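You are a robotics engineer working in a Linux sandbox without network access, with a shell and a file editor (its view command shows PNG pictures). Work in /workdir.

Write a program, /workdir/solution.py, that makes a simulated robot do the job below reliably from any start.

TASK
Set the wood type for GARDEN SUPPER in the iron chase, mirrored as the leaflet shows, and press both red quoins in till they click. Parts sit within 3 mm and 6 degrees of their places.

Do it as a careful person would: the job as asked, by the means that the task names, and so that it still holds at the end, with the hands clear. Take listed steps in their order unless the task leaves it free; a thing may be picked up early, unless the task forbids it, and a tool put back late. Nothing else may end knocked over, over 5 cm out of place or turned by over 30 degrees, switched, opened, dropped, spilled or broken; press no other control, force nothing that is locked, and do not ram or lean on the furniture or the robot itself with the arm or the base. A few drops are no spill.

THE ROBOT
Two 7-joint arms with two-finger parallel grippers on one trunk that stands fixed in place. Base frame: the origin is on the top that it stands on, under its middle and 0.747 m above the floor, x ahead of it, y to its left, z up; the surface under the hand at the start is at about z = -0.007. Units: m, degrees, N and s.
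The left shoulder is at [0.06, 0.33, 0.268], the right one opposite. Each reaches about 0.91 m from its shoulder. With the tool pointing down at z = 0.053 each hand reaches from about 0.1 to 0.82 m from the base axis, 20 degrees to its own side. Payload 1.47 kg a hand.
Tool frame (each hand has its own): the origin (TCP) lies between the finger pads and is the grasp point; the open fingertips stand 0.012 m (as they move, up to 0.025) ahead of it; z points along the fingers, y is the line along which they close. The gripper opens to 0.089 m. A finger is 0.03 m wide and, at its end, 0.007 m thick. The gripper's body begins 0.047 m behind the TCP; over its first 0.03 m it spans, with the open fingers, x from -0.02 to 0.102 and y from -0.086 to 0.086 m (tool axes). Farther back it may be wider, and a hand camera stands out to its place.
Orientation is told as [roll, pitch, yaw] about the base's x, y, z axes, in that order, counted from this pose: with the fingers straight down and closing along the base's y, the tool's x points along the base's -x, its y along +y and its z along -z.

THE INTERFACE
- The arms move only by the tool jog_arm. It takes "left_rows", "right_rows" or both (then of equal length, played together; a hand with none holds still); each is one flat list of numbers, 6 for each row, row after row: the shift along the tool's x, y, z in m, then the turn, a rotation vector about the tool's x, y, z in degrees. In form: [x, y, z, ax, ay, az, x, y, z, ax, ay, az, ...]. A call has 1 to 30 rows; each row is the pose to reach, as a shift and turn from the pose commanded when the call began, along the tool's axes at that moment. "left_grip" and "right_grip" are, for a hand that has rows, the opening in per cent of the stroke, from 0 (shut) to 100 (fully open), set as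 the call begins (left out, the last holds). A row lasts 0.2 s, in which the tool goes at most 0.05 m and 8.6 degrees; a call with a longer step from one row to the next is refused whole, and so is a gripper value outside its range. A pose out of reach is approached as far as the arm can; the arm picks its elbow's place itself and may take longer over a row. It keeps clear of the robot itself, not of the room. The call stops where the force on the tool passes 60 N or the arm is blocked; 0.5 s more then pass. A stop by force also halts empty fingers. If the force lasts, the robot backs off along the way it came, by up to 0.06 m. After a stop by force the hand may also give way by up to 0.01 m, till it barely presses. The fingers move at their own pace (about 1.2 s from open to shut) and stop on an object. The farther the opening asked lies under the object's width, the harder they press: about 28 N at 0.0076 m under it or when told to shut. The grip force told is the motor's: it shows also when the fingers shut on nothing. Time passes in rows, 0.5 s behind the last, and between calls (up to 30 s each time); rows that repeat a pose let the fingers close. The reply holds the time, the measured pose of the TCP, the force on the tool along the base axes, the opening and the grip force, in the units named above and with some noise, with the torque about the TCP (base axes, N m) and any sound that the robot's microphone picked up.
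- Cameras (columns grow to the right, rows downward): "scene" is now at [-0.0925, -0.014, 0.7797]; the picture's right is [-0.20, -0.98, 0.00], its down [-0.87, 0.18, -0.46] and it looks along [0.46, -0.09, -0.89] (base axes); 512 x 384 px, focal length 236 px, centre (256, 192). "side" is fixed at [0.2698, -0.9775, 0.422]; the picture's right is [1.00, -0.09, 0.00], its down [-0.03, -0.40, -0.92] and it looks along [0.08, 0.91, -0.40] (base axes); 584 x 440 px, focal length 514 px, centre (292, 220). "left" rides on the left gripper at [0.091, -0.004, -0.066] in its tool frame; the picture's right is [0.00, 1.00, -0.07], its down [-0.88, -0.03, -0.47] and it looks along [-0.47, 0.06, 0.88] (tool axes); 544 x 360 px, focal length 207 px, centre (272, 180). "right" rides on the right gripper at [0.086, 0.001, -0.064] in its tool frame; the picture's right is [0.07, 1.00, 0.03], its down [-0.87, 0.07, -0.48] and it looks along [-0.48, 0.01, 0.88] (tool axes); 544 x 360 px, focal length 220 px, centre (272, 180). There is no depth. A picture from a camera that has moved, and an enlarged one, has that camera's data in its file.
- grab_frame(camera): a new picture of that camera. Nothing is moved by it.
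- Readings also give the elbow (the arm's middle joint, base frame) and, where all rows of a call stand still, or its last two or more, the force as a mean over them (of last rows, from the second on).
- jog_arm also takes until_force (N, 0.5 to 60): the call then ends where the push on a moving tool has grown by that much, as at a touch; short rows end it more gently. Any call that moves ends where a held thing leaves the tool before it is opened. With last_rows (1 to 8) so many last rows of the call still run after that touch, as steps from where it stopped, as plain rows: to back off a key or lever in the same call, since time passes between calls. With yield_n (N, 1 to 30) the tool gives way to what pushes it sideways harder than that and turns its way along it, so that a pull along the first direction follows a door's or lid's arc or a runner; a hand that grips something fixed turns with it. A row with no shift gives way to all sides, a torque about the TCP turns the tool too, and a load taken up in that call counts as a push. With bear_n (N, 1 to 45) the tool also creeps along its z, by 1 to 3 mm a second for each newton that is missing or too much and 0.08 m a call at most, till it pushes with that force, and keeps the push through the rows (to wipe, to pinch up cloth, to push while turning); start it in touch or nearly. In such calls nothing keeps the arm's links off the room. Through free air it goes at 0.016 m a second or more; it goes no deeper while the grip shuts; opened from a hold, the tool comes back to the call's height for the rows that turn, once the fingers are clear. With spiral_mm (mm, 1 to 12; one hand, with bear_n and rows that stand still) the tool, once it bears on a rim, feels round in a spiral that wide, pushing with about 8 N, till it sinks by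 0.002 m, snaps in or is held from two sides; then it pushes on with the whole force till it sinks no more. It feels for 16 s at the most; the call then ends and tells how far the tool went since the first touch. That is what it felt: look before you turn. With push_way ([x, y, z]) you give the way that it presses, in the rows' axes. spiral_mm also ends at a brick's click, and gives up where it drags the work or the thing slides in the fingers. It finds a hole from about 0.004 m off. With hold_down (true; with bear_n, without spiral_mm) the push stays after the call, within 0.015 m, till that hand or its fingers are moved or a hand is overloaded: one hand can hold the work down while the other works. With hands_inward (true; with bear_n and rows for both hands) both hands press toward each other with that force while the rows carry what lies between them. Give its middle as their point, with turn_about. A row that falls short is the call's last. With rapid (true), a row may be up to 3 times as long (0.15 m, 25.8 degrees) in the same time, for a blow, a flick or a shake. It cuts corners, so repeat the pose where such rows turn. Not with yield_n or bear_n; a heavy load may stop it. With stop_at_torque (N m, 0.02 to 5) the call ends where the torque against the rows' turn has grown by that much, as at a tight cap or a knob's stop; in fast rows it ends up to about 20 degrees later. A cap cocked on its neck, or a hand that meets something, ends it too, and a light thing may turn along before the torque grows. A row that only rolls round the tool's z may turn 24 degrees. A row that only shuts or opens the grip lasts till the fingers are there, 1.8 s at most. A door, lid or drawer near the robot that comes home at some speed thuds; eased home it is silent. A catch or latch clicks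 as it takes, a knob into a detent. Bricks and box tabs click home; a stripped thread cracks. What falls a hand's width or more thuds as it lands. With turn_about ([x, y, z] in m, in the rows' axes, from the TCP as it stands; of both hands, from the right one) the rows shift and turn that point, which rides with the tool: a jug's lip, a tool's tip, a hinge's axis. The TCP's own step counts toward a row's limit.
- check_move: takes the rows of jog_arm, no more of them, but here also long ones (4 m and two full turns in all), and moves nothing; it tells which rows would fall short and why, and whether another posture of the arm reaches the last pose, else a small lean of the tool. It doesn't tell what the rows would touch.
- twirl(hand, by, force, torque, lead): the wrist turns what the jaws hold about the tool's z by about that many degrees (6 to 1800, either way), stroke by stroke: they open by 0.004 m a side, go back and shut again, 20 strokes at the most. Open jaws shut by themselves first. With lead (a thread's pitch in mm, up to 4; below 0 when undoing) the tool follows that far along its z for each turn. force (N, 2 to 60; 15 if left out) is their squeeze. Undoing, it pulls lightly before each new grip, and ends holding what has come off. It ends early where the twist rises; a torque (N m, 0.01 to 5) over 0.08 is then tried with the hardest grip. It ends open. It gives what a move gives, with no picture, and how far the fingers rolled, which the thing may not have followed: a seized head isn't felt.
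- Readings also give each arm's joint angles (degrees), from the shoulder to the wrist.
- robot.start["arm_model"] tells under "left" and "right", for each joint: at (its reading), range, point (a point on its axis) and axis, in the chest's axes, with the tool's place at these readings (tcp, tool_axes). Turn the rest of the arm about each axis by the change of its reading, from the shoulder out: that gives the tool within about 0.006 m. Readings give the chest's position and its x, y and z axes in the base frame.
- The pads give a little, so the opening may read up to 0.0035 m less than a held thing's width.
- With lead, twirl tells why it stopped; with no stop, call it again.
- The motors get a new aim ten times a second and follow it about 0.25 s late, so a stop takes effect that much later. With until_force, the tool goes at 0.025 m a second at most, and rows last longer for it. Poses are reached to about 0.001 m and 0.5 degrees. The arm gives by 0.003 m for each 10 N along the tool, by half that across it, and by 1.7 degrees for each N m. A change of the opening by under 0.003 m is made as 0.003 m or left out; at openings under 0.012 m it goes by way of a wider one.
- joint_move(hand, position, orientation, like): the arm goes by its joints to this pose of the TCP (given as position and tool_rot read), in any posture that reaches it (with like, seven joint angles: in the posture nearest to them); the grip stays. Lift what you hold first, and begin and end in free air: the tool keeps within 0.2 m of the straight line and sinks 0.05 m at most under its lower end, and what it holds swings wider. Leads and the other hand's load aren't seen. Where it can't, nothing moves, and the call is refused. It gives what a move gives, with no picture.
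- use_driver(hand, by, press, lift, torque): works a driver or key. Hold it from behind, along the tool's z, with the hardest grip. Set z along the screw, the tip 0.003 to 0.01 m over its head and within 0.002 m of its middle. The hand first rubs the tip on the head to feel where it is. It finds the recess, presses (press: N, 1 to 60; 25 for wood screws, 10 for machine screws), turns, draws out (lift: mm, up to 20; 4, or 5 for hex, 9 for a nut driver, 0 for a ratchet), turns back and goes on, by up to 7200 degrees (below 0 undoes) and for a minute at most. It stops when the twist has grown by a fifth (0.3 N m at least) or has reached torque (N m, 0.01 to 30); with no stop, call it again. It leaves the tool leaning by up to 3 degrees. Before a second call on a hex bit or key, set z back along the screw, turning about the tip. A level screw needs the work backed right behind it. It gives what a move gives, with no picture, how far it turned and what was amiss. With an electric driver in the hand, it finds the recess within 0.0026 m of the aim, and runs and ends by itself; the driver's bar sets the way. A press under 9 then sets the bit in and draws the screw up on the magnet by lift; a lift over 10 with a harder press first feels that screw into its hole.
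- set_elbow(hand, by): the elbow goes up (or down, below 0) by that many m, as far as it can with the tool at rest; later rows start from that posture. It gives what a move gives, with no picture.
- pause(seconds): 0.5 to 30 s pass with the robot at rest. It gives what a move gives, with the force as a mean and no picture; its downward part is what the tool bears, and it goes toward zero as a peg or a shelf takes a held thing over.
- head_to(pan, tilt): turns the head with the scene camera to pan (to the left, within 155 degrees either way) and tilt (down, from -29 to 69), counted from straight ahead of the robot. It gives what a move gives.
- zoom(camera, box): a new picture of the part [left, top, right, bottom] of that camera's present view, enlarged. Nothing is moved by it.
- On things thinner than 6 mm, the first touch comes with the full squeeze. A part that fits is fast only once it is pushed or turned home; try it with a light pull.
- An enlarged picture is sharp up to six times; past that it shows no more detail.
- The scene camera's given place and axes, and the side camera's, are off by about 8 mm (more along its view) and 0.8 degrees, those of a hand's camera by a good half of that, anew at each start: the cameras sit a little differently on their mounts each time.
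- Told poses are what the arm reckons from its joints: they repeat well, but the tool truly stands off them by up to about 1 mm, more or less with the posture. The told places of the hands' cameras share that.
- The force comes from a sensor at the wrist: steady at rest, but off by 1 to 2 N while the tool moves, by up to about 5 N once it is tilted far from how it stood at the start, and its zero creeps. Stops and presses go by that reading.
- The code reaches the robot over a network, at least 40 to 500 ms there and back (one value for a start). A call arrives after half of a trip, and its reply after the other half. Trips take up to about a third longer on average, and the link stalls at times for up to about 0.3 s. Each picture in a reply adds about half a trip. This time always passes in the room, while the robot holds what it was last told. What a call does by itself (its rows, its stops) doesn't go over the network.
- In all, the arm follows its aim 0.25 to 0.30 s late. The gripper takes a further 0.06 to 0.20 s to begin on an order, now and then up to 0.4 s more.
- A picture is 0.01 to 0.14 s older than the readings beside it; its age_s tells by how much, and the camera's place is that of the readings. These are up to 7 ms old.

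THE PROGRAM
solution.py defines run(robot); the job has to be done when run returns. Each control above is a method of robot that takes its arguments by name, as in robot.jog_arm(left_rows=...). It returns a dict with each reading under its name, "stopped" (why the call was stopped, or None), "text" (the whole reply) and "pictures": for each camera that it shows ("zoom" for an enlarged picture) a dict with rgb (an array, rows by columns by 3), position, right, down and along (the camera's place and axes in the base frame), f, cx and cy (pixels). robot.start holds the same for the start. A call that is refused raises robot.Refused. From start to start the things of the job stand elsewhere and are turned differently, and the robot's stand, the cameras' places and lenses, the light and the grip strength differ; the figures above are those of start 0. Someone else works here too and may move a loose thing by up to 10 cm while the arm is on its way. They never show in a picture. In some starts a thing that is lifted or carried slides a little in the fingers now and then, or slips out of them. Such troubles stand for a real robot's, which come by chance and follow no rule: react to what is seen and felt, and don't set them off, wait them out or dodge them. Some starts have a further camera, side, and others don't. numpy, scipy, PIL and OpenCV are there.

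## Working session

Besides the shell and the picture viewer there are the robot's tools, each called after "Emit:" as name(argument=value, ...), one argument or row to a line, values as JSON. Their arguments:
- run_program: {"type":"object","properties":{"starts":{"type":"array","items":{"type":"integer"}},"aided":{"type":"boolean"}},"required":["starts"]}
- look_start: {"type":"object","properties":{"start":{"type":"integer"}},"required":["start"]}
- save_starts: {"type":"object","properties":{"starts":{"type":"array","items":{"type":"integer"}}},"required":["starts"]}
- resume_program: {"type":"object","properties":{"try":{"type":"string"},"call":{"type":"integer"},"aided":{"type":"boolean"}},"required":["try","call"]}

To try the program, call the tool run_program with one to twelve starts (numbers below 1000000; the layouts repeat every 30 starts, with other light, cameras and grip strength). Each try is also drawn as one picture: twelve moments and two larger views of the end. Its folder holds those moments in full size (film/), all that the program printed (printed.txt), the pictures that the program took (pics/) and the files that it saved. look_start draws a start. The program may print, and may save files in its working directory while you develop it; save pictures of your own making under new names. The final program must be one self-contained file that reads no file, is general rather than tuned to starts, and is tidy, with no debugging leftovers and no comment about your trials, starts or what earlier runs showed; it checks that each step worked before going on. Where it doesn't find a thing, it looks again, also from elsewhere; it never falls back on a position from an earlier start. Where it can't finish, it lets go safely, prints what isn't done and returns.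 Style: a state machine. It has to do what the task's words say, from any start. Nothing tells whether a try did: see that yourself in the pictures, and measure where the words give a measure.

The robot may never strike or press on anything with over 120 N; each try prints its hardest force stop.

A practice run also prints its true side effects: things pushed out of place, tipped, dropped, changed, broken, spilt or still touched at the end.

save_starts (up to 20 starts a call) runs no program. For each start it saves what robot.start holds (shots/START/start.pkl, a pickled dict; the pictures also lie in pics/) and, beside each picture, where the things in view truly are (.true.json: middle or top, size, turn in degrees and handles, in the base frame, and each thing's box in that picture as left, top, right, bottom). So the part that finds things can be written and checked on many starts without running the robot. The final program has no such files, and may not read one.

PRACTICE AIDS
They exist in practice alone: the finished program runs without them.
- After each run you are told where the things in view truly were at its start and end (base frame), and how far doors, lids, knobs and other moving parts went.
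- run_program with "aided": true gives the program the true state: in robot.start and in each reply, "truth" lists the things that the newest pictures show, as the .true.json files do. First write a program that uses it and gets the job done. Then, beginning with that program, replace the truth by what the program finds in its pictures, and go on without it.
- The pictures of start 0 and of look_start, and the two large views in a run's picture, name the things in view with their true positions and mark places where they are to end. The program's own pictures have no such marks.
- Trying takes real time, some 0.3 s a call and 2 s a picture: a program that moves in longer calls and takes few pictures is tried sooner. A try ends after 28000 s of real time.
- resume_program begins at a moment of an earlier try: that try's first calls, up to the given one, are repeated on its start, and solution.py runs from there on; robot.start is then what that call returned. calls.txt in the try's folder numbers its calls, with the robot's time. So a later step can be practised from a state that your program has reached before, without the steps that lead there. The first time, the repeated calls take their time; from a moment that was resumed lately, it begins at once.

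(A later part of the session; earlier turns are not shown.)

```bash
cd /workdir && cat src/h_job.py | head -520
```

```text
# ---------------------------------------------------------------- the job

MOST_ATTEMPTS = 70                      # looks and grasps, for one slot
TOUCH = {"step": 1 * MM, "until_force": 2.5}
LOWER = {"step": 3 * MM, "until_force": 4}
RELEASE = 3.6 * MM                      # by which the fingers open inside the chase
SIDE_GAP = 3.5 * MM                     # that a part keeps from its neighbours on its way down
CALIBRATION_VIEWS = ((90, 0.17, 0, 0), (90, 0.24, 25, 0.08), (180, 0.24, 0, 0.12), (180, 0.24, 0, -0.12),
                     (-90, 0.17, 0, 0), (-90, 0.24, 25, -0.08))  # turn, height, lean, shift sideways


class CannotFinish(Exception):
    """The job can't go on."""


class Slipped(Exception):
    """The held part has left the fingers."""


class Job:
    """A state machine: each state is a method that returns the next state, or None at the end."""

    def __init__(self, robot):
        self.link = Link(robot)
        self.arms = [Arm(self.link, name) for name in ("left", "right")]
        self.bench = Bench(self.arms)
        self.scene = self.overview = None
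        self.slot = self.part = self.grasp = None
        self.holding = self.disturbed = False
        self.failed_grasps, self.false_sightings = [], []
        self.searches = iter(())

    def run(self):
        state = self.prepare
        try:
            while state:
                try:
                    state = state()
                except Slipped:
                    state = self.recover
        except Exception as reason:  # whatever ends the job, the hands have to let go
            print(f"Stopped: {reason}")
            self.let_go()
        self.bench.park_all()
        self.report()

    # ------------------------------------------------------------ states: getting to know the bench

    def prepare(self):
        """Finds the chase and its size, and calibrates the cameras on it."""
        bench = self.bench
        bench.park_all()
        self.link.call("head_to", pan=0, tilt=62)
        self.scene = Camera(self.link, "scene")
        bench.chase = self.spot_chase()
        leaflet = find_leaflet(self.scene.whole(), bench.chase, bench.table)
        bench.set_backdrop(leaflet)
        sizes = [self.calibrate_hand(arm) for arm in self.arms]
        bench.chase_shape = ChaseShape(float(np.mean(sizes)))
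        bench.table = bench.chase[2, 3] - bench.chase_shape.floor
        bench.slots = lay_out(bench.scale)
        bench.park_all()
        self.calibrate_scene()
        if leaflet:
            view = self.scene.close_up(leaflet.grown(0.04).corners())
            bench.set_backdrop(find_leaflet(view, bench.chase, bench.table) or leaflet)
        self.survey()
        return self.choose

    def choose(self):
        """Picks the next slot and the likeliest sighting of a part for it; what lies loose in the chase comes first."""
        bench, strays = self.bench, self.bench.strays()
        if self.disturbed:
            return self.check_forme
        slot = next((slot for slot in bench.slots if slot.filled is None), None)
        if slot is None:
            return self.review
        if slot is not self.slot:
            self.slot, self.failed_grasps, self.searches = slot, [], self.ways_to_search()
        self.part = best_of(part for part in strays or bench.loose if part.kind == slot.kind) or best_of(strays)
        self.disturbed = bool(strays)
        return self.inspect if self.part else self.search

    def search(self):
        """Looks for a missing part in the next way that is left."""
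        way = next(self.searches, None)
        if way is None:
            raise CannotFinish(f"no part found for {self.slot}")
        way()
        return self.choose

    def inspect(self):
        """Takes a close look at the part; one that has fallen into its slot stays there."""
        bench, slot = self.bench, self.slot
        self.count_attempt()
        part = self.part = self.look_closely(self.part)
        strays = bench.strays()
        if part not in strays:
            return self.choose if part is None or part.kind != slot.kind or strays or self.disturbed else self.plan
        if part.kind == slot.kind and part.faced and slot.takes(inv(bench.chase) @ part.pose):
            bench.loose.remove(part)
            slot.filled = placed(slot.pose, (*(inv(bench.chase) @ part.pose)[:2, 3], slot.pose[2, 3]))
            return self.check_part
        return self.plan

    def plan(self):
        """Decides how to take the part."""
        self.count_attempt()
        self.grasp = choose_grasp(self.bench, self.part, self.slot, self.failed_grasps)
        return self.pick if self.grasp else self.make_room

    def count_attempt(self):
        self.slot.attempts += 1
        if self.slot.attempts > MOST_ATTEMPTS:
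            raise CannotFinish(f"too many attempts at {self.slot}")

    def make_room(self):
        """Moves away the nearest neighbour of a part that can't be taken."""
        bench = self.bench
        others = [part for part in bench.loose if part is not self.part and part.credible]
        for other in sorted(others, key=lambda other: other.box.distance(self.part.pose[:3, 3]))[:5]:
            other = self.look_closely(other)
            if other is None:
                return self.choose
            self.grasp = moving_grasp(bench, other, self.failed_grasps)
            if self.grasp:
                self.part = other
                return self.pick
        raise CannotFinish(f"no way to take the part for {self.slot}")

    # ------------------------------------------------------------ states: handling

    def pick(self):
        """Brings the fingers down round the part, as far as they go, and shuts them."""
        grasp, arm = self.grasp, self.grasp.arm
        tool, above = grasp.tool, grasp.tool @ shift(z=-0.05)
        self.failed_grasps.append((arm, tool))
        if not (self.bench.travel(arm, above) and arm.reaches(tool)):
            return self.plan
        arm.set_opening(grasp.opening)
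        if arm.move(tool, step=5 * MM, until_force=4):
            arm.move(arm.aim @ shift(z=-0.5 * MM))
        grasp.grip = grasp.grip @ shift(z=(inv(tool) @ arm.pose)[2, 3])
        if grasp.depth > LEAST_DEPTH / 2 and self.shut_on_part():
            self.failed_grasps.pop()
            return self.lift
        arm.set_opening(grasp.opening)
        arm.move(above)
        arm.set_opening(STROKE)
        return self.inspect

    def shut_on_part(self):
        """Shuts the fingers and returns whether they hold the part well; a strip on its narrow side is taken higher."""
        grasp, arm, half = self.grasp, self.grasp.arm, self.grasp.shape.half
        if not arm.shut_on(grasp.width):
            return False
        if grasp.shape.kind == "strip" and arm.opening < half[1] + half[2] and arm.pose[2, 2] < -0.99:
            arm.set_opening(grasp.opening)
            arm.move(shift(z=-14 * MM) @ arm.aim, **TOUCH)
            arm.move(shift(z=2 * half[1] - LEAST_DEPTH) @ arm.pose)
            self.grasp = tipping_grasp(grasp)
            return arm.shut_on(self.grasp.width)
        return grasp.rest is not None or arm.opening < grasp.width + 1.5 * MM

    def lift(self):
        arm, self.holding, self.link.slipped = self.grasp.arm, True, False
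        self.bench.loose.remove(self.part)
        arm.move(shift(z=0.02) @ arm.aim @ shift(z=-0.025), step=0.015)
        self.check_hold()
        return self.carry if self.grasp.rest is None else self.put_aside

    def carry(self):
        """Brings the part over its slot, and sees how it sits in the fingers and where the chase is."""
        grasp, arm = self.grasp, self.grasp.arm
        arrived = self.bench.travel(arm, self.tool_at(SIDE_GAP, -SIDE_GAP, 0.036), grasp.load)
        self.check_hold()
        if not arrived:
            self.failed_grasps.append((arm, grasp.tool))
            return self.put_aside
        if not self.measure_grip():
            return self.put_aside
        before = self.bench.chase
        tracked = self.track_chase(arm)
        self.check_hold()
        if not tracked or apart(before, self.bench.chase) > 0.01:
            self.disturbed = True
            return self.put_aside
        return {"strip": self.set_strip, "quoin": self.set_quoin}.get(self.slot.kind, self.set_block)

    def put_aside(self):
        """Puts the held part down on a free spot, to take it anew from there."""
        bench, grasp, arm, tried = self.bench, self.grasp, self.grasp.arm, []
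        if grasp.rest is None:
            grasp.rest = np.eye(4)
        for pose in resting_places(bench, grasp, self.overview):
            if sum(apart(pose, other) < 0.03 for other in tried) > 1:
                continue
            tried.append(pose)
            tool = pose @ grasp.grip
            arrived = bench.travel(arm, shift(z=0.035) @ tool, grasp.load) and arm.reaches(tool)
            self.check_hold()
            if arrived and not arm.move(shift(z=9 * MM) @ tool, **LOWER):
                arm.move(shift(z=-20 * MM) @ tool, **TOUCH)
                self.check_hold()
                self.part = Part(grasp.shape, arm.pose @ inv(grasp.grip), 1.0, grasp.part.faced)
                bench.loose.append(self.part)
                self.release(RELEASE if grasp.shape.kind == "strip" else 12 * MM)
                return self.inspect
        raise CannotFinish("no free spot to put a part down")

    def recover(self):
        """Looks for a part that has slipped out: under the hand, then farther and farther off, then in the chase."""
        bench, arm, shape = self.bench, self.grasp.arm, self.grasp.shape
        self.holding, self.disturbed = False, True
        under = (arm.pose @ inv(self.grasp.grip))[:2, 3]
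        arm.move(shift(z=0.04) @ arm.aim, step=0.01)
        arm.set_opening(STROKE)
        for point in (under, *bench.spots(under)[:6], bench.chase[:2, 3]):
            if self.look_for(shape, point):
                break
        return self.choose

    def set_block(self):
        """Lowers a block beside its place and slides it up to its neighbour; a row's last one slides over the wall."""
        slot, arm = self.slot, self.grasp.arm
        low = max(1.2 * MM, slot.rim + 1 * MM - self.fingertips()[:, 2].min())
        height = self.bench.chase_shape.height + 2.5 * MM if slot.ends_row else low
        gap = -SIDE_GAP if slot.row else -2 * MM
        neighbour = self.bench.slots[self.bench.slots.index(slot) - 1]
        beside = SIDE_GAP + (max(0, (neighbour.filled - neighbour.pose)[0, 3]) if slot.column else 0)
        if not self.lower(beside, gap, height):
            return self.back_out
        x = self.slide_left(gap, max(height, self.held_offset()[2] + 0.3 * MM))
        for ease in (0.9 * MM, 0.2 * MM, 1.6 * MM):
            arm.move(self.tool_at(x + ease * (1 if slot.ends_row else 0.5), gap, height))
            if not slot.ends_row or self.lower(x + ease, gap, low):
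                return self.leave_part()
        return self.back_out

    def set_strip(self):
        """Dips one end of a strip in and up to the wall, then lowers the other, a finger's room off the row."""
        slot, arm, wall = self.slot, self.grasp.arm, self.bench.chase_shape.height
        by_wall = slot.row == len(ROWS) - 2
        gap = -16.3 * MM * self.bench.scale if by_wall else -RIB_THICKNESS - 2 * SIDE_GAP
        low = wall + 0.8 * MM - self.fingertips()[:, 2].min() if by_wall else 1 * MM
        if not self.lower(2 * SIDE_GAP, gap, wall, pitch=-5):
            return self.back_out
        x = self.slide_left(gap, wall, pitch=-5, doubt=4 * MM)
        for ease in (1.1 * MM, 0.4 * MM, 1.8 * MM):
            arm.move(self.tool_at(x + ease, gap, wall, -5))
            stopped = arm.move(self.tool_at(x + ease, gap, max(low, 4 * MM)), self.tool_at(x + ease, gap, low), **TOUCH)
            self.check_hold()
            if not stopped or self.held_offset()[2] < wall - 3.5 * MM:
                return self.leave_part()
        return self.back_out

    def set_quoin(self):
        """Lowers a quoin between the last strip and the wall, and pushes it as hard as the grip allows."""
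        arm = self.grasp.arm
        for y in np.array([0.6, -0.3, 1.5, -1.2, 2.4]) * MM:
            arm.move(self.tool_at(0, y, self.slot.rim + 4 * MM), **LOWER)
            if self.lower(0, y, 4 * MM):
                break
            arm.move(shift(z=3 * MM) @ arm.aim)
        else:
            return self.back_out
        heard = len(self.link.sounds)
        arm.move(self.tool_at(0, y, -8 * MM), step=1 * MM, until_force=14)
        arm.move(shift(z=-0.5 * MM) @ arm.pose)
        state = self.leave_part()
        self.slot.clicked = self.clicked_since(heard)
        return state

    def back_out(self):
        """Lifts a part that would not go in."""
        arm, self.disturbed = self.grasp.arm, True
        arm.move(shift(z=0.035) @ arm.aim, step=0.01)
        self.check_hold()
        return self.put_aside

    def check_part(self):
        """Sees that the part stands where it was left."""
        slot, bench = self.slot, self.bench
        view = bench.at_work[0].camera.close_up(slot.shape.bounds.grown(0.015).moved(bench.chase @ slot.filled).corners())
        if not self.stands(slot, [view], slot.filled):
            self.take_back(slot)
            return self.inspect
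        if slot.kind == "quoin":
            return self.choose if slot.clicked else self.press_quoin
        if slot.kind == "strip":
            return self.close_up_row
        return self.check_forme if slot.ends_row else self.choose

    def check_forme(self):
        """Sees where the set blocks are. Those that have slid are pushed back; from one that is lost on, all is set anew."""
        bench, filled, front = self.bench, self.bench.filled(), self.bench.front_row()
        views = self.views_of(*bench.slots)
        lost = [slot for slot in filled if slot.shape.relief and not self.find_in_lane(slot, views)]
        bench.drag_strips()
        bench.loose = [part for part in bench.loose if bench.has_room_for(part)]
        self.disturbed = False
        if not filled or bench.strays() or front[0].kind == "quoin":
            return self.choose
        slid = min(slot.lag for slot in filled) < -2 * SIDE_GAP
        pushes_askew = front[0].row > 0 and front[-1].pose[0, 3] + front[-1].shape.half[0] < 10 * MM
        if lost or (slid and pushes_askew):
            for slot in filled[filled.index((lost or front)[0]):]:
                self.take_back(slot)
            return self.choose
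        if front[0].kind == "strip":
            front[0].filled = shift(y=-bench.room_left()) @ front[0].pose
        last_letters = front[-1].ends_row and front[0].row == len(ROWS) - 3
        return self.close_up_row if slid or last_letters or front[0].kind == "strip" else self.choose

    def close_up_row(self):
        """Pushes the newest row, and all behind it, up to the far wall, and feels and sees that it is there."""
        bench = self.bench
        row = loose = bench.front_row()
        count = 2 if row[0].kind in LETTER_WIDTHS else 1
        for _ in range(3):
            arm = bench.at_work[0]
            groups = [row[k:k + count] for k in range(0, len(row), count)]
            short = [slot for group in groups if set(group) & set(loose) and not self.push(arm, group) for slot in group]
            arm.set_opening(STROKE)
            for slot in () if short else bench.filled()[:-len(row)]:
                slot.filled = slot.pose
            views = self.views_of(*row)
            loose = [slot for slot in row if (slot in short and slot.kind == "strip") or not self.stands(slot, views, slot.pose)]
            if not loose:
                return self.choose
        for slot in row[row.index(loose[0]):]:
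            self.take_back(slot)
        return self.choose

    def press_quoin(self):
        """Presses on the quoin with the shut fingers till it clicks."""
        slot, arm = self.slot, self.bench.at_work[0]
        for force in (25, 47, 52):
            heard, top = len(self.link.sounds), apply(slot.pose, (0, -2 * MM, slot.shape.half[2]))
            tool = self.point_at(arm, top + (0, 0, 12 * MM))
            arm.move(shift(z=-16 * MM) @ tool, **TOUCH)
            arm.move(shift(z=-22 * MM) @ arm.aim, step=1 * MM, until_force=force)
            arm.move(shift(z=0.03) @ tool, step=0.01)
            if self.clicked_since(heard):
                slot.clicked = True
                break
        arm.set_opening(STROKE)
        if slot.clicked:
            return self.choose
        self.take_back(slot)
        return self.plan

    def review(self):
        """Looks over the finished forme."""
        for row in range(len(ROWS)):
            slots = [slot for slot in self.bench.slots if slot.row == row]
            views = self.views_of(*slots)
            for slot in slots:
                if not self.stands(slot, views, slot.pose):
                    slot.filled = None
        return None

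    # ------------------------------------------------------------ looking

    def spot_chase(self):
        """The chase's rough pose, from the scene camera."""
        level = self.bench.table + 3 * MM
        for x, y in itertools.product((0.32, 0.2, 0.45), (0, -0.15, 0.15, -0.3, 0.3)):
            view = self.scene.close_up(Box(shift(x, y), (0.18, 0.22, 0)).corners())
            pose = find_chase(view, self.bench.chase_shape, level, self.bench.contents())
            if pose is not None:
                return placed(levelled(pose), view.on_level(view.project(pose[:3, 3]), level))
        raise CannotFinish("the chase was not found")

    def calibrate_hand(self, arm):
        """Sets the mount of a hand's camera and the chase's pose from views of the chase; returns its size."""
        bench = self.bench
        for _ in range(3):
            views = []
            for yaw, height, lean, aside in CALIBRATION_VIEWS:
                pose = turn(z=yaw_of(bench.chase) + 90 + yaw) @ DOWN @ turn(y=lean)
                camera = pose @ arm.camera.on_carrier
                eye = bench.chase[:3, 3] + camera[:3, 2] * (0.7, 0.7, 1) * height / camera[2, 2] + pose[:3, 1] * aside
                pose = placed(pose, eye - camera[:3, 3])
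                if bench.clearance(pose, hand_spheres(arm.opening), bench.fixtures) > 0.03 and bench.travel(arm, pose):
                    views.append(arm.camera.close_up(Box(bench.chase, (0.115, 0.115, 0.01)).corners()))
            found = calibrate(views, bench.chase_shape, bench.chase[2, 3])
            if found and found[2] > 0.7:
                bench.chase, size, _, arm.camera.mount = found
                return size
            bench.park_all()
            bench.chase = self.spot_chase()
        raise CannotFinish(f"the {arm.name} camera does not show the chase clearly")

    def calibrate_scene(self):
        bench = self.bench
        view = self.scene.close_up(Box(bench.chase, (0.13, 0.13, 0)).corners())
        seen = find_chase(view, bench.chase_shape, bench.chase[2, 3])
        if seen is not None:
            view.mount = inv(view.told) @ shift(*(bench.chase - seen)[:3, 3]) @ view.told
            fit_edges([view], bench.chase_shape, bench.chase, 3 * MM, (0, 0, 0, 0, 0, 0.2, 0, 8, 8, 12, 0.8, 0.8, 0.8))
            self.scene.mount = view.mount

    def track_chase(self, arm):
        """Updates the chase's pose from a hand's camera, in doubt from higher up; returns whether it was seen."""
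        bench, load, start = self.bench, self.grasp.load if self.holding else None, inv(self.bench.chase) @ arm.aim

        def fitted(method, margin):
            view = arm.camera.close_up(bench.chase_shape.bounds.grown((margin, margin, 0)).moved(bench.chase).corners())
            view.screens += [load.grown(2 * MM).moved(arm.pose)] if load else []
            return method(view, bench.chase_shape, bench.chase, bench.contents())

        pose, share = fitted(follow_chase, 0.015)
        high = placed(levelled(arm.aim @ DOWN) @ DOWN, bench.chase[:3, 3] + (0, 0, 0.2))
        raised = share < 0.82 and bench.travel(arm, high, load)
        if raised:
            found, share = fitted(search_chase, 0.08)
            pose = pose if apart(pose, found) < 1.5 * MM else found
        if share < 0.5:
            return False
        bench.chase = levelled(pose)
        return not (raised and load) or bench.travel(arm, bench.chase @ start, load)

    def note(self, parts):
        """Enters sightings of loose parts in place of older ones; returns those that can be real."""
        bench = self.bench
        parts = [part for part in parts if bench.has_room_for(part)]
        bench.loose = parts + [old for old in bench.loose if not any(old.coincides(new) for new in parts)]
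        return parts

    def note_glimpses(self, parts):
        """Enters sightings from a single view, but not the chase's seats or what has twice proved false."""
        bench = self.bench
        seats = Box(bench.chase @ shift(y=SEAT[1] * bench.scale), (0.06, 0.025, 1))
        return self.note([part for part in parts if (part.shape.relief or seats.distance(part.pose[:3, 3]) > 0) and sum(
            part.kind == other.kind and apart(part.pose, other.pose) < 0.015 for other in self.false_sightings) < 2])

    def survey(self):
        """Looks over the whole bench with the scene camera."""
        bench, parts = self.bench, []
        bench.park_all()
        self.overview = self.scene.close_up(Box(shift(0.33), (0.22, 0.5, 0)).corners())
        for x, y in itertools.product((0.07, 0.27, 0.48), (0.4, 0.16, -0.08, -0.32, -0.54)):
            parts += find_parts([self.scene.close_up(Box(shift(x, y), (0.135, 0.17, 0)).corners())], bench.table, bench.scale)
        self.false_sightings = []
        self.note_glimpses(distinct(parts))

    def ways_to_search(self):
        """First what the arms hide from the scene camera, then that camera again, then all the bench by hand."""
        hidden = [arm.shoulder[:2] + (x, y * arm.side) for x, y in ((0.14, 0), (0.1, 0.15), (0.04, -0.14)) for arm in self.arms]
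        everywhere = self.bench.spots(self.bench.chase[:2, 3])
        for point in filter(self.bench.covers, hidden):
            yield partial(self.look_around, point)
        yield self.survey
        for point in everywhere:
            yield partial(self.look_around, point)
        for point in everywhere if self.slot.shape.relief else ():
            yield partial(self.look_for_tumbled, self.slot.shape, shift(*point), 0.095)

    def look_around(self, point):
        """Looks down on the surroundings of a point with a hand's camera; returns the sightings that are new."""
        bench, known = self.bench, self.bench.loose
        spot = Box(shift(*point[:2], bench.table), (0.02, 0.02, 0))
        view = bench.look(bench.arms_for(spot.pose[:3, 3]), spot, (0, 0, 0.28), 0.15)
        found = find_parts([view], bench.table, bench.scale) if view else []
        return [part for part in self.note_glimpses([part for part in found if part.credible])
                if not any(old.kind == part.kind and old.credible and old.coincides(part) for old in known)]

    def view_pair(self, box, margin):
        """Two close-ups of a box, from either side of its x axis."""
        across, arms = levelled(box.pose)[:3, 1] * 0.06, self.bench.arms_for(box.pose[:3, 3])
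        sides = sorted((across, -across), key=lambda way: norm(box.pose[:3, 3] + way - arms[0].pose[:3, 3]))
        views = [self.bench.look(arms, box, way + (0, 0, 0.17), margin) for way in sides]
        return [view for view in views if view]

    def look_closely(self, expected):
        """The part at a sighting, or where it has gone from there; None if there is none."""
        return self.look_at(expected) or (self.look_for(expected.shape, expected.pose[:2, 3]) if expected.credible else None)

    def look_at(self, expected):
        """The part at a sighting, as close views show it; None if nothing is there."""
        bench = self.bench
        bench.loose = [part for part in bench.loose if part is not expected]
        if expected.shape.relief and expected.pose[2, 2] < 0.8:
            return self.look_for_tumbled(expected.shape, expected.pose @ resting_frames(expected.pose)[0], 0.02)
        views = self.view_pair(expected.box, 0.04)
        strips = [expected.pose] * (expected.kind == "strip")
        for ground in self.grounds_near(expected.pose) if len(views) == 2 else ():
            near = [part for part in self.note([part for part in find_parts(views, ground, bench.scale, strips) if part.score > 0.6])
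                    if apart(part.pose, expected.pose) < (0.05 if part.kind == expected.kind else 0.012)]
            if near:
                return self.turn_up(min(near, key=lambda part: apart(part.pose, expected.pose)))
        self.false_sightings.append(expected)
        return None

    def look_for(self, shape, point):
        """A part of that shape near a point where none was known, as close views show it; or None."""
        for part in sorted(self.look_around(point), key=lambda part: -part.score):
            found = part.kind == shape.kind and self.look_at(part)
            if found:
                return found
        return self.look_for_tumbled(shape, shift(*point), 0.095) if shape.relief else None

    def grounds_near(self, pose, radius=0.02):
        """The levels on which a part that near to a pose can lie."""
        bench = self.bench
        near = bench.chase_shape.bounds.moved(bench.chase).distance(pose[:3, 3]) < radius
        return [bench.table] + [bench.chase[2, 3] + height for height in (0, 10 * MM, 20 * MM)] * int(near)

    def side_views(self, pose, margin):
        """Slanting views of a place from four sides."""
        spot = Box(levelled(pose), (0.02, 0.02, 0))
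        for quarter in range(4):
            way = apply(turn(z=yaw_of(pose) + 90 + 90 * quarter), (0.13, 0, 0.15))
            view = self.bench.look(self.bench.arms_for(pose[:3, 3]), spot, way, margin)
            if view:
                yield view
```

```bash
cd /workdir && sed -n 520,723p src/h_job.py
```

```text
    def turn_up(self, part):
        """Settles on which face a quoin lies, and squares up a part that is all but level."""
        if part.kind == "quoin" and not part.faced:
            faces = [part.pose @ turn(x=angle) for angle in (0, 90, 180, 270)]
            views = list(self.side_views(part.pose, 0.04))
            seen = best_of(fit_part(views, part.shape, face, 2.5 * MM, (3, 3, 3, 5, 5, 5))
                           for face in faces if any(stripe_seen(view, part.shape, face) for view in views))
            part.pose, part.faced = (seen.pose, True) if seen else (min(faces, key=lambda face: face[2, 2]), False)
        frame = resting_frames(part.pose)[0]
        lying = part.box.reframed(frame)
        if 2 * abs(lying.pose[2, :2]) @ lying.half[:2] < 4.2 * MM:
            part.pose = levelled(part.pose @ frame) @ inv(frame)
        return part

    def look_for_tumbled(self, shape, pose, radius):
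        """A block that lies on any face that near to a pose, or None; a doubtful find is looked at from other sides."""
        bench = self.bench
        for _ in range(2):
            pose = placed(pose, (*pose[:2, 3], bench.table + 0.012))
            views = list(self.side_views(pose, radius + 0.02))
            grounds = sorted({*self.grounds_near(pose, radius), bench.table + 6 * MM, bench.table + 14 * MM})
            part = len(views) > 1 and find_tumbled(views, shape, pose[:2, 3], radius, grounds, bench.things()[1:])
            if not part or part.score < 0.58:
                break
            if part.credible:
                return next(map(self.turn_up, self.note([part])), None)
            pose, radius = placed(turn(z=yaw_of(pose) + 45), part.pose[:3, 3]), 0.03
        return None

    def views_of(self, *slots):
        """Two close-ups of these slots; the chase's pose is brought up to date."""
        corners = np.vstack([slot.shape.bounds.moved(pose).corners()
                             for slot in slots for pose in (slot.pose, slot.filled) if pose is not None])
        views = self.view_pair(Box.between(corners.min(axis=0), corners.max(axis=0)).moved(self.bench.chase), 0.012)
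        if views and not self.track_chase(self.bench.at_work[0]) and self.disturbed:
            self.bench.park_all()
            self.bench.chase = self.spot_chase()
        return views

    def find_in_lane(self, slot, views):
        """Whether a set block stands where it was, or has only slid to or from the seats; its place is noted."""
        if self.sits(slot, views, slot.filled):
            return True
        offsets = grid(np.arange(-3, 4, 1.5) * MM, np.arange(2 * MM, -self.bench.room_left() - 0.01, -1.5 * MM))
        guess = max((shift(*offset) @ slot.pose for offset in offsets),
                    key=lambda pose: sum(glyph_match(view, slot.shape, self.bench.chase @ pose) for view in views))
        return self.sits(slot, views, guess) or self.sits(slot, self.views_of(slot), slot.filled)

    def stands(self, slot, views, where):
        """Whether these views, or else new ones, show a slot's part at that pose in the chase."""
        return self.sits(slot, views, where) or self.sits(slot, self.views_of(slot), where)

    def sits(self, slot, views, where):
        """Whether the views show a slot's part at that pose in the chase; if so, its place is noted."""
        bench = self.bench
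        loose = (3, 3, 2, 2 * (slot.kind != "strip"), 2, 4) if len(views) > 1 else (3, 3, 0, 0, 0, 4)
        screens = [box.grown(-0.5 * MM) for box in bench.chase_shape.walls + bench.contents(without=slot)]
        views = [view.told_from(bench.chase) for view in views]
        for guess in (where, shift(-1.5 * MM, 1.5 * MM) @ where) if views else ():
            seen = fit_part(views, slot.shape, guess, 2.5 * MM, loose, screens)
            roll, pitch, yaw = rotvec(inv(where) @ seen.pose)
            if (seen.score > (0.6 if slot.shape.relief else 0.4) and abs(seen.pose - where)[:3, 3].max() < 3 * MM
                    and abs(yaw) < 6 and np.hypot(roll, pitch) < 9):
                slot.filled = placed(where, (*seen.pose[:2, 3], where[2, 3]))
                return True
        return False

    def measure_grip(self):
        """Sees how the part sits in the fingers; returns whether it can be set from that grip."""
        grasp, arm, slot = self.grasp, self.grasp.arm, self.slot
        view = arm.camera.close_up(grasp.load.grown(0.012).moved(arm.pose).corners()).told_from(arm.pose)
        meant, fits = inv(grasp.grip), []
        for x, z, pitch in sorted(grid((0, -4, 4, -8, 8), (0, -3, 3), (0, -8, 8)), key=norm):
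            guess = shift(x * MM, 0, z * MM + 0.02) @ turn(y=pitch) @ shift(z=-0.02) @ meant
            fits.append(fit_part([view], grasp.shape, guess, 3 * MM, (4, 1, 3, 1, 6, 1)))
            if fits[-1].score > 0.78:
                break
        seen = max(fits, key=lambda fit: fit.score - 0.012 * norm((fit.pose - meant)[:3, 3]) / MM)
        if seen.score < 0.5:
            return False
        grasp.grip = inv(seen.pose)
        tips = self.fingertips()
        overhang = slot.column > 0 and slot.shape.relief and tips[:, 0].min() < 0.5 * MM - slot.shape.half[0]
        too_deep = tips[:, 2].min() < slot.rim - {"strip": 6.5 * MM, "quoin": 2 * MM}.get(slot.kind, 2.5 * MM)
        return not overhang and not too_deep and grasp.grip[2, 2] < -np.cos(np.radians(10))

    # ------------------------------------------------------------ moving in the chase

    def tool_at(self, x, y, z, pitch=0.0):
        """The tool's pose that holds the part that far off its slot."""
        return self.bench.chase @ shift(x, y, z) @ self.slot.pose @ turn(y=pitch) @ self.grasp.grip

    def held_offset(self):
        """How far the held part is off its slot."""
        return (inv(self.bench.chase) @ self.grasp.arm.pose @ inv(self.grasp.grip) - self.slot.pose)[:3, 3]

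    def fingertips(self):
        """The corners of the fingertips, from the middle of the held part's foot."""
        return self.grasp.fingertips + (0, 0, self.grasp.shape.half[2])

    def check_hold(self):
        arm = self.grasp.arm
        if self.link.slipped or not arm.squeezes or arm.opening < self.grasp.width - 4 * MM:
            raise Slipped

    def lower(self, x, y, z, pitch=0.0):
        """Lowers the held part straight down to that offset from its slot; returns whether it got there."""
        arm = self.grasp.arm
        arm.move(self.tool_at(x, y, self.held_offset()[2], pitch), self.tool_at(x, y, z, pitch), **LOWER)
        self.check_hold()
        return self.held_offset()[2] < z + 2.5 * MM

    def slide_left(self, y, z, pitch=0.0, doubt=1.5 * MM):
        """Slides the held part left till it touches, once more and higher if that comes early; returns its offset."""
        arm = self.grasp.arm
        for lift in (0, 1.2 * MM):
            if lift:
                arm.move(self.tool_at(self.held_offset()[0] + 1 * MM, y, z + lift, pitch))
            arm.move(self.tool_at(-4 * MM - doubt, y, z + lift, pitch), **TOUCH)
            self.check_hold()
            if self.held_offset()[0] < doubt:
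                break
        return self.held_offset()[0]

    def release(self, by):
        """Opens the fingers by that much and draws the hand back."""
        arm, self.holding = self.grasp.arm, False
        arm.set_opening(arm.opening + by)
        arm.move(arm.aim @ shift(z=-0.02), shift(z=0.02) @ arm.aim @ shift(z=-0.03), step=0.008)
        arm.set_opening(STROKE)

    def leave_part(self):
        x, y, _ = self.held_offset()
        self.slot.filled = shift(max(x, -2 * MM), y) @ self.slot.pose
        self.release(RELEASE)
        return self.check_part

    def take_back(self, slot):
        """Counts a slot's part as loose again."""
        self.part = Part(slot.shape, self.bench.chase @ slot.filled, 1.0)
        self.bench.loose.append(self.part)
        slot.filled, self.disturbed = None, True

    def point_at(self, arm, point):
        """Brings the nearly shut fingertips over a point of the chase, broad side to the rows; returns the pose there."""
        poses = [self.bench.chase @ shift(*point) @ turn(z=yaw) @ DOWN @ shift(z=-tip_length(0.002)) for yaw in (0, 180)]
        if arm.opening > 5 * MM:
            arm.set_opening(2 * MM)
        for pose in sorted(poses, key=lambda pose: angle_between(pose, arm.pose)):
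            if self.bench.travel(arm, placed(pose, (*pose[:2, 3], self.bench.chase[2, 3] + 0.06))):
                return pose
        raise CannotFinish("the hand does not get over the chase")

    def push(self, arm, slots):
        """Pushes the parts of these slots away from the seats with a fingertip; returns whether they went all the way."""
        way, middle = self.bench.chase[:3, 1], slots[0].pose[1, 3]
        behind = slots[0].shape.half[1] + (SHUT_TIP if slots[0].kind == "strip" else RIB_THICKNESS)
        widest = self.bench.chase_shape.inner[0] - FINGER_HALF_WIDTH - 3 * MM
        x = np.clip(np.mean([slot.filled[0, 3] for slot in slots]), -widest, widest)
        start = min(slot.filled[1, 3] for slot in slots) - 6 * MM
        tool = self.point_at(arm, (x, start - behind, 7 * MM))
        if arm.move(shift(z=7 * MM) @ tool, **LOWER) or arm.move(tool, step=1 * MM, until_force=1.5):
            arm.move(shift(z=0.4 * MM) @ arm.aim)
        home = shift(*way * (middle - start)) @ arm.aim
        for _ in range(2):
            if not arm.move(shift(*way * -3 * MM) @ home, step=2 * MM, until_force=5):
                break
        arm.move(shift(*way * 3 * MM) @ home, **TOUCH)
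        arrived = (home - arm.pose)[:3, 3] @ way < 4 * MM
        back = shift(*way * -4 * MM) @ arm.aim
        arm.move(back, shift(z=0.04) @ back, step=0.01)
        return arrived

    def clicked_since(self, count):
        """Whether the last telling sound since so many were heard was a catch taking."""
        telling = re.findall("snap|click|pop", " ".join(self.link.sounds[count:]))
        return bool(telling) and telling[-1] != "pop"

    # ------------------------------------------------------------ ending

    def let_go(self):
        """Puts down what is held."""
        if self.holding:
            try:
                self.put_aside()
            except Slipped:
                pass
            except CannotFinish:
                self.grasp.arm.move(shift(z=-0.15) @ self.grasp.arm.aim, **LOWER)
                self.release(RELEASE)

    def report(self):
        slots = self.bench.slots
        undone = [f"{slot} is not in its place" for slot in slots if slot.filled is None]
        undone += [f"{slot} has not clicked" for slot in slots if slot.kind == "quoin" and not slot.clicked]
        if undone or not slots:
            print("Not done: " + ("; ".join(undone) or "no type is set"))
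        else:
            print("Done: the type is set and both quoins have clicked.")


def run(robot):
    Job(robot).run()
```

```bash
cd /workdir && cut -c1-170 src/b_shapes.py | grep -v '^\s*"[A-Za-z]*": *"' | sed -n 1,230p
```

```text
# ---------------------------------------------------------------- the shapes of the job, at nominal size

INNER = np.array([71.0, 71.15]) * MM    # half sizes of the chase's opening
WALL = 14 * MM
WALL_HEIGHT = 10 * MM                   # over the chase's floor
FLOOR = 9 * MM                          # the chase's floor over the table
SEAT = np.array([35.0, -61.8]) * MM     # middle of the right-hand red seat
SEAT_HALF = np.array([25.0, 8.0]) * MM
RELIEF = 2.4 * MM                       # height of a glyph over its block
GLYPH_THINNING = 0.33 * MM              # by which a dark glyph's edge seems to lie farther in
PETAL_ANGLE = 36                        # degrees from one of the daisy's petals to the next
STRIPE_HALF = np.array([18.0, 2.55]) * MM   # the bright stripe on top of a quoin
LEAFLET_LEAN = 30                       # degrees back from upright

LETTER_WIDTHS = {"G": 24.0, "A": 25.0, "R": 23.0, "D": 23.5, "E": 20.0, "N": 24.5, "S": 22.2, "U": 26.0, "P": 24.4}
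SIZES = {**{letter: (width, 30.0, 20.9) for letter, width in LETTER_WIDTHS.items()},
         "leaf": (55.0, 20.0, 20.9), "daisy": (30.0, 20.0, 20.9),
         "strip": (140.0, 14.0, 12.0), "quoin": (50.0, 18.3, 21.0)}

# Outlines of the mirrored glyphs, seen from above, in tenths of a millimetre; holes follow a semicolon.
GLYPHS = {
         "37,129 5,136 -37,133 -64,126 -81,117 -82,114 -82,53 -80,51 -63,51 -60,86 -48,95 -31,102 -16,105 "
         "0,105 18,100 30,92 42,73 49,49 53,3 50,-47 43,-69 36,-83 21,-100 3,-108 -23,-106 -36,-102 -37,-38 "
         "-36,-36 -24,-35 -12,-30 -11,-8 -102,-7 -108,-9 -107,-30 -89,-36 -88,-118 -57,-128 -15,-135",
         "44,-135 103,-135 112,-134 113,-112 97,-106 94,-101 28,124 24,135 -23,135 -27,127 -96,-106 -113,-112 "
         "-113,-132 -111,-135; -11,-16 -1,23 13,66 18,68 23,59 43,-14 32,-17 -9,-19",
         " 80,-104 80,86 80,106 102,112 102,135 -7,135 -38,126 -56,112 -67,92 -71,67 -71,44 -65,15 -55,-2 "
         "-39,-17 -39,-21 -81,-106 -102,-111 -102,-135; -12,12 -18,22 -23,53 -20,85 -15,96 -6,102 6,105 27,105"
         " 30,100 30,8 27,6 9,5 -3,7",
         "-37,130 -59,119 -72,109 -85,93 -94,77 -103,43 -105,-7 -104,-34 -98,-61 -89,-86 -73,-109 -63,-118; "
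         "-23,-98 -34,-85 -43,-66 -47,-30 -47,23 -44,48 -36,76 -24,93 -11,99 9,105 23,105 25,100 24,-95 "
         "23,-101 18,-104 -9,-103",
         "-76,135 -77,63 -74,58 -58,58 -51,98 -49,100 -30,103 9,103 13,101 14,22 12,18 -16,17 -29,21 -31,43 "
         "-34,46 -52,47 -51,37 -51,-33 -50,-42 -43,-45 -32,-43 -29,-18 -26,-14 -1,-13 13,-14 14,-100 11,-105 "
         "-40,-105 -62,-101 -63,-98 -69,-55 -73,-53 -88,-54 -86,-108 -85,-135",
         "106,-110 96,-110 86,-108 84,-82 85,103 87,107 110,111 110,126 109,135 35,135 -47,-5 -56,-13 -58,-1 "
         "-58,105 -55,107 -31,111 -30,133 -32,135 -110,135 -108,111 -88,107 -85,102 -85,-105 -83,-135",
         "-38,-93 -45,-77 -45,-57 -36,-45 -13,-32 29,-19 57,-6 77,8 90,28 96,50 95,80 91,94 82,107 69,120 "
         "40,132 22,135 -34,135 -78,127 -81,125 -81,60 -79,57 -54,59 -46,95 -32,102 -19,106 5,107 21,105 34,99"
         " 43,87 44,75 40,64 33,56 12,45 -19,37 -52,24 -73,10 -84,-2 -93,-16 -98,-35 -98,-66 -93,-86 -83,-103 "
         "-73,-114 -59,-122 -38,-130",
         "115,134 21,134 3,133 4,112 30,107 32,103 32,-46 29,-66 21,-83 7,-95 -10,-99 -33,-97 -48,-88 -59,-73 "
         "-63,-55 -64,105 -61,107 -34,111 -34,132 -40,134 -117,134 -117,111 -95,107 -92,103 -91,-61 -83,-92 "
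         "-61,-119",
         "-41,132 -60,127 -81,117 -95,105 -105,87 -109,65 -108,30 -102,8 -96,-1 -77,-18 -55,-28 -32,-33 9,-33 "
         "12,-35 13,-104 8,-107 -26,-111 -28,-132 -25,-135; -27,5 -37,18 -42,40 -41,76 -36,89 -26,99 -11,105 "
         "9,105 11,103 13,71 13,2 9,-2 -13,-1",
            "-163,-79 -153,-76 -135,-65 -116,-46 -103,-26 -95,-7 -80,-6 -60,-7 -53,-9 -79,-41 -91,-61 -92,-75 "
            "-86,-79 -78,-78 -61,-70 -40,-50 -24,-28 -15,-6 13,-6 15,-7 29,-36 49,-59 69,-75 86,-80 92,-73 90,-59"
            " 79,-40 53,-9 60,-7 83,-6 95,-7 109,-37 134,-64 151,-76 164,-79 169,-77 172,-71 169,-58 160,-42 "
            "132,-8 141,-6 170,-6 175,-7 186,-33 207,-59 228,-75 246,-80 252,-73 249,-58 238,-39 210,-7 246,-5 "
            "248,-3 248,4 245,6 215,7 212,9 241,42 250,62 251,74 246,79 234,77 211,62 187,35 174,6 136,7 134,10 "
            "161,43 171,64 171,74 168,78 163,79 153,76 135,65 116,46 103,26 95,7 80,6 60,7 53,9 79,41 91,61 92,75"
            " 86,79 78,78 61,70 40,50 24,28 15,6 -13,6 -15,7 -29,36 -49,59 -69,75 -86,80 -92,73 -90,59 -79,40 "
            "-53,9 -60,7 -83,6 -95,7 -109,37 -134,64 -151,76 -164,79 -169,77 -172,71 -169,58 -160,42 -132,8 "
            "-141,6 -170,6 -175,7 -186,33 -207,59 -228,75 -246,80 -252,73 -249,58 -238,39 -210,7 -246,5 -248,3 "
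            "-248,-4 -245,-6 -215,-7 -212,-9 -241,-42 -250,-62 -251,-74",
             "85,-8 90,-2 89,5 78,13 49,16 70,35 75,49 70,56 58,56 31,43 35,71 33,81 28,86 21,85 13,78 0,53 -13,78"
             " -22,86 -31,85 -36,72 -31,43 -58,56 -70,56 -75,49 -70,35 -49,16 -75,13 -85,8 -90,2 -89,-5 -78,-13 "
             "-49,-16 -70,-35 -75,-49 -70,-56 -58,-56 -31,-43 -35,-71 -33,-82 -28,-86",
}

PLAIN, INK, FLANK, RED = range(4)  # what lies on the left of an edge: anything, a glyph's top, its side, red paint


def line_points(start, end, spacing, inset=0.0, tone=PLAIN):
    """Points along an edge, with its direction and tone at each."""
    start, end = np.asarray(start, float), np.asarray(end, float)
    length = norm(end - start) - 2 * inset
    count = max(1, round(length / spacing))
    way = unit(end - start)
    points = start + way * (inset + (np.arange(count)[:, None] + 0.5) * length / count)
    return points, np.tile(way, (count, 1)), np.full(count, tone)


def rectangle(middle, half, z):
    """The sides of a level rectangle, anticlockwise from the near one."""
    corners = [(*(np.asarray(middle) + half * sign), z) for sign in ((-1, -1), (1, -1), (1, 1), (-1, 1))]
    return [(np.array(corners[i]), np.array(corners[(i + 1) % 4])) for i in range(4)]


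def join_lines(lines):
    """An outline: points, directions, tones and the number of the edge that each point is on."""
    numbers = [np.full(len(line[0]), i) for i, line in enumerate(lines)]
    return [np.concatenate(column) for column in (*zip(*lines), numbers)]


class ChaseShape:
    """The chase. Origin: the middle of its floor; x to the reader's right, y away from the red seats."""

    def __init__(self, scale):
        self.scale = scale
        self.inner, self.outer = INNER * scale, (INNER + WALL) * scale
        self.height, self.floor = WALL_HEIGHT * scale, FLOOR * scale
        (ix, iy), (ox, oy) = self.inner, self.outer
        self.bounds = Box.between((-ox, -oy, -self.floor), (ox, oy, self.height))
        self.plate = Box.between((-ox, -oy, -self.floor), (ox, oy, 0))
        self.walls = [Box.between((*low, -self.floor), (*high, self.height)) for low, high in (
            ((-ox, -oy), (-ix, oy)), ((ix, -oy), (ox, oy)), ((-ox, -oy), (ox, -iy)), ((-ox, iy), (ox, oy)))]

    def outline(self, eye, coarse):
        """Edges seen from the eye; the coarse ones are the seats and the rim of the bright floor."""
        sides = []
        for sign in (-1, 1):
            sides += rectangle(SEAT * (sign, 1) * self.scale, SEAT_HALF * self.scale, 0)[1:]
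        for foot, top in zip(rectangle((0, 0), self.inner, 0), rectangle((0, 0), self.inner, self.height)):
            wall_seen = np.cross(foot[1] - foot[0], eye - foot[0])[2] > 0
            sides += [foot] * int(wall_seen) + [top] * int(not (wall_seen and coarse))
        if not coarse:
            sides += rectangle((0, 0), self.outer, self.height)
        outline = join_lines([line_points(a, b, 3 * MM, 1.5 * MM) for a, b in sides])
        hidden = np.any([wall.grown(-0.05 * MM).hides(outline[0], eye) for wall in self.walls], axis=0)
        return [column[~hidden] for column in outline]


class PartShape:
    """A block, strip or quoin. Origin: the middle of its body; the axes are the chase's once it is set."""

    def __init__(self, kind, scale):
        self.kind, self.scale = kind, scale
        self.half = np.array(SIZES[kind]) * scale * MM / 2
        self.radius = {"quoin": 1.8, "strip": 0.4}.get(kind, 0.8) * MM
        self.relief = RELIEF * scale * (kind in GLYPHS)
        self.bounds = Box.between(-self.half, self.half + (0, 0, self.relief))
        self.reversible = kind not in LETTER_WIDTHS
        if kind in GLYPHS:
            self._build_glyph()

    def _build_glyph(self):
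        loops = [np.array([pair.split(",") for pair in loop.split()], int) for loop in GLYPHS[self.kind].split(";")]
        self.ink_map = cv2.fillPoly(np.zeros((601, 601), np.uint8), [(loop + 300).astype(np.int32) for loop in loops], 1)
        lines = []
        for loop in loops:
            corners = np.c_[loop * self.scale * MM / 10, np.zeros(len(loop))]
            sides = [line_points(a, b, 0.8 * MM, tone=INK) for a, b in zip(corners, np.roll(corners, -1, axis=0))]
            lines.append(join_lines(sides)[:3])
        self.glyph = join_lines(lines)

    def inked(self, points):
        cells = np.clip(np.round(points[..., :2] * 10 / (self.scale * MM)) + 300, 0, 600).astype(int)
        return self.ink_map[cells[..., 1], cells[..., 0]] > 0

    def face_seen(self, points, slopes):
        """Whether rays through points over the glyph, with these slopes, meet the glyph, or the wood round it."""
        ink = np.any([self.inked(points[..., :2] + slopes * self.relief * k) for k in (0, 0.33, 0.67, 1)], axis=0)
        wood = (abs(points[..., :2] + slopes * self.relief) < self.half[:2] - 0.3 * MM).all(axis=-1)
        return ink, wood & ~ink

    def outline(self, eye, coarse):
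        """Edges seen from the eye; of a block that shows its face, the coarse ones are the glyph's."""
        lines = self.body_lines(eye)
        from_above = unit(eye - (0, 0, self.half[2]))[2] > 0.25
        if self.kind == "quoin" and from_above and not coarse:
            stripe = rectangle((0, 0), STRIPE_HALF * self.scale, self.half[2])
            lines += [line_points(b, a, 1.5 * MM, 0.5 * MM, RED) for a, b in stripe]
        body = join_lines(lines)
        if not (self.relief and from_above):
            return body
        glyph = self._glyph_outline(eye)
        if coarse:
            return glyph
        slopes = (body[0] - eye)[:, :2] / (eye - body[0])[:, 2:]
        over = body[0][:, :2] - slopes * (self.half[2] + self.relief - body[0][:, 2:])
        free = ~self.face_seen(over, slopes)[0]
        body[3] += glyph[3].max() + 1
        return [np.concatenate([a, b[free]]) for a, b in zip(glyph, body)]

    def body_lines(self, eye):
        lines = []
        for k, a, b in itertools.product(range(3), (-1, 1), (-1, 1)):
            axis, one, other = np.roll(np.eye(3), -k, axis=0) * [[1], [a], [b]]
            faces_seen = sum(eye @ face > self.half @ abs(face) for face in (one, other))
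            if faces_seen == 0 or (faces_seen == 2 and self.kind != "strip"):
                continue
            middle, out = (one + other) * (self.half - self.radius), unit(one + other)
            if faces_seen == 1:
                axis = axis * np.sign(np.cross(axis, eye - middle) @ out)
                out = unit(np.cross(axis, eye - middle))
            middle, reach = middle + out * self.radius, axis * self.half[k]
            lines.append(line_points(middle - reach, middle + reach, np.clip(self.half[k] / 10, 1.2 * MM, 3 * MM),
                                     self.radius + 0.7 * MM, RED if self.kind == "quoin" else PLAIN))
        return lines

    def _glyph_outline(self, eye):
        points, ways, tones, numbers = self.glyph
        slopes = (points - eye)[:, :2] / (eye[2] - self.half[2])
        out = ways[:, 1::-1] * (1, -1)
        at_foot = (out * slopes).sum(axis=1) < 0
        beside = points[:, :2] + out * 0.5 * MM - slopes * self.relief * at_foot[:, None]
        clear = self.face_seen(beside, slopes)[1]
        points = np.c_[points[:, :2] - out * GLYPH_THINNING, self.half[2] + self.relief * ~at_foot]
        return [column[clear] for column in (points, ways, np.where(at_foot, FLANK, tones), numbers)]


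class LeafletShape:
    """The leaflet, about A3 in size. Origin: the middle of its foot; x up the face, z toward the reader."""

    half = np.array([0.1485, 0.21, 0.0])
    bounds = Box.between((0, -half[1], -0.06), (2 * half[0], half[1], 0))

    def outline(self, eye, coarse):
        return join_lines([line_points(a, b, 10 * MM) for a, b in rectangle((self.half[0], 0), self.half[:2], 0)])


class Silhouette:
    """The outline of a part's body alone."""

    def __init__(self, shape):
        self.shape = shape

    def outline(self, eye, coarse):
        return join_lines(self.shape.body_lines(eye))


@lru_cache(maxsize=None)
def part_shape(kind, scale):
    return PartShape(kind, scale)
```

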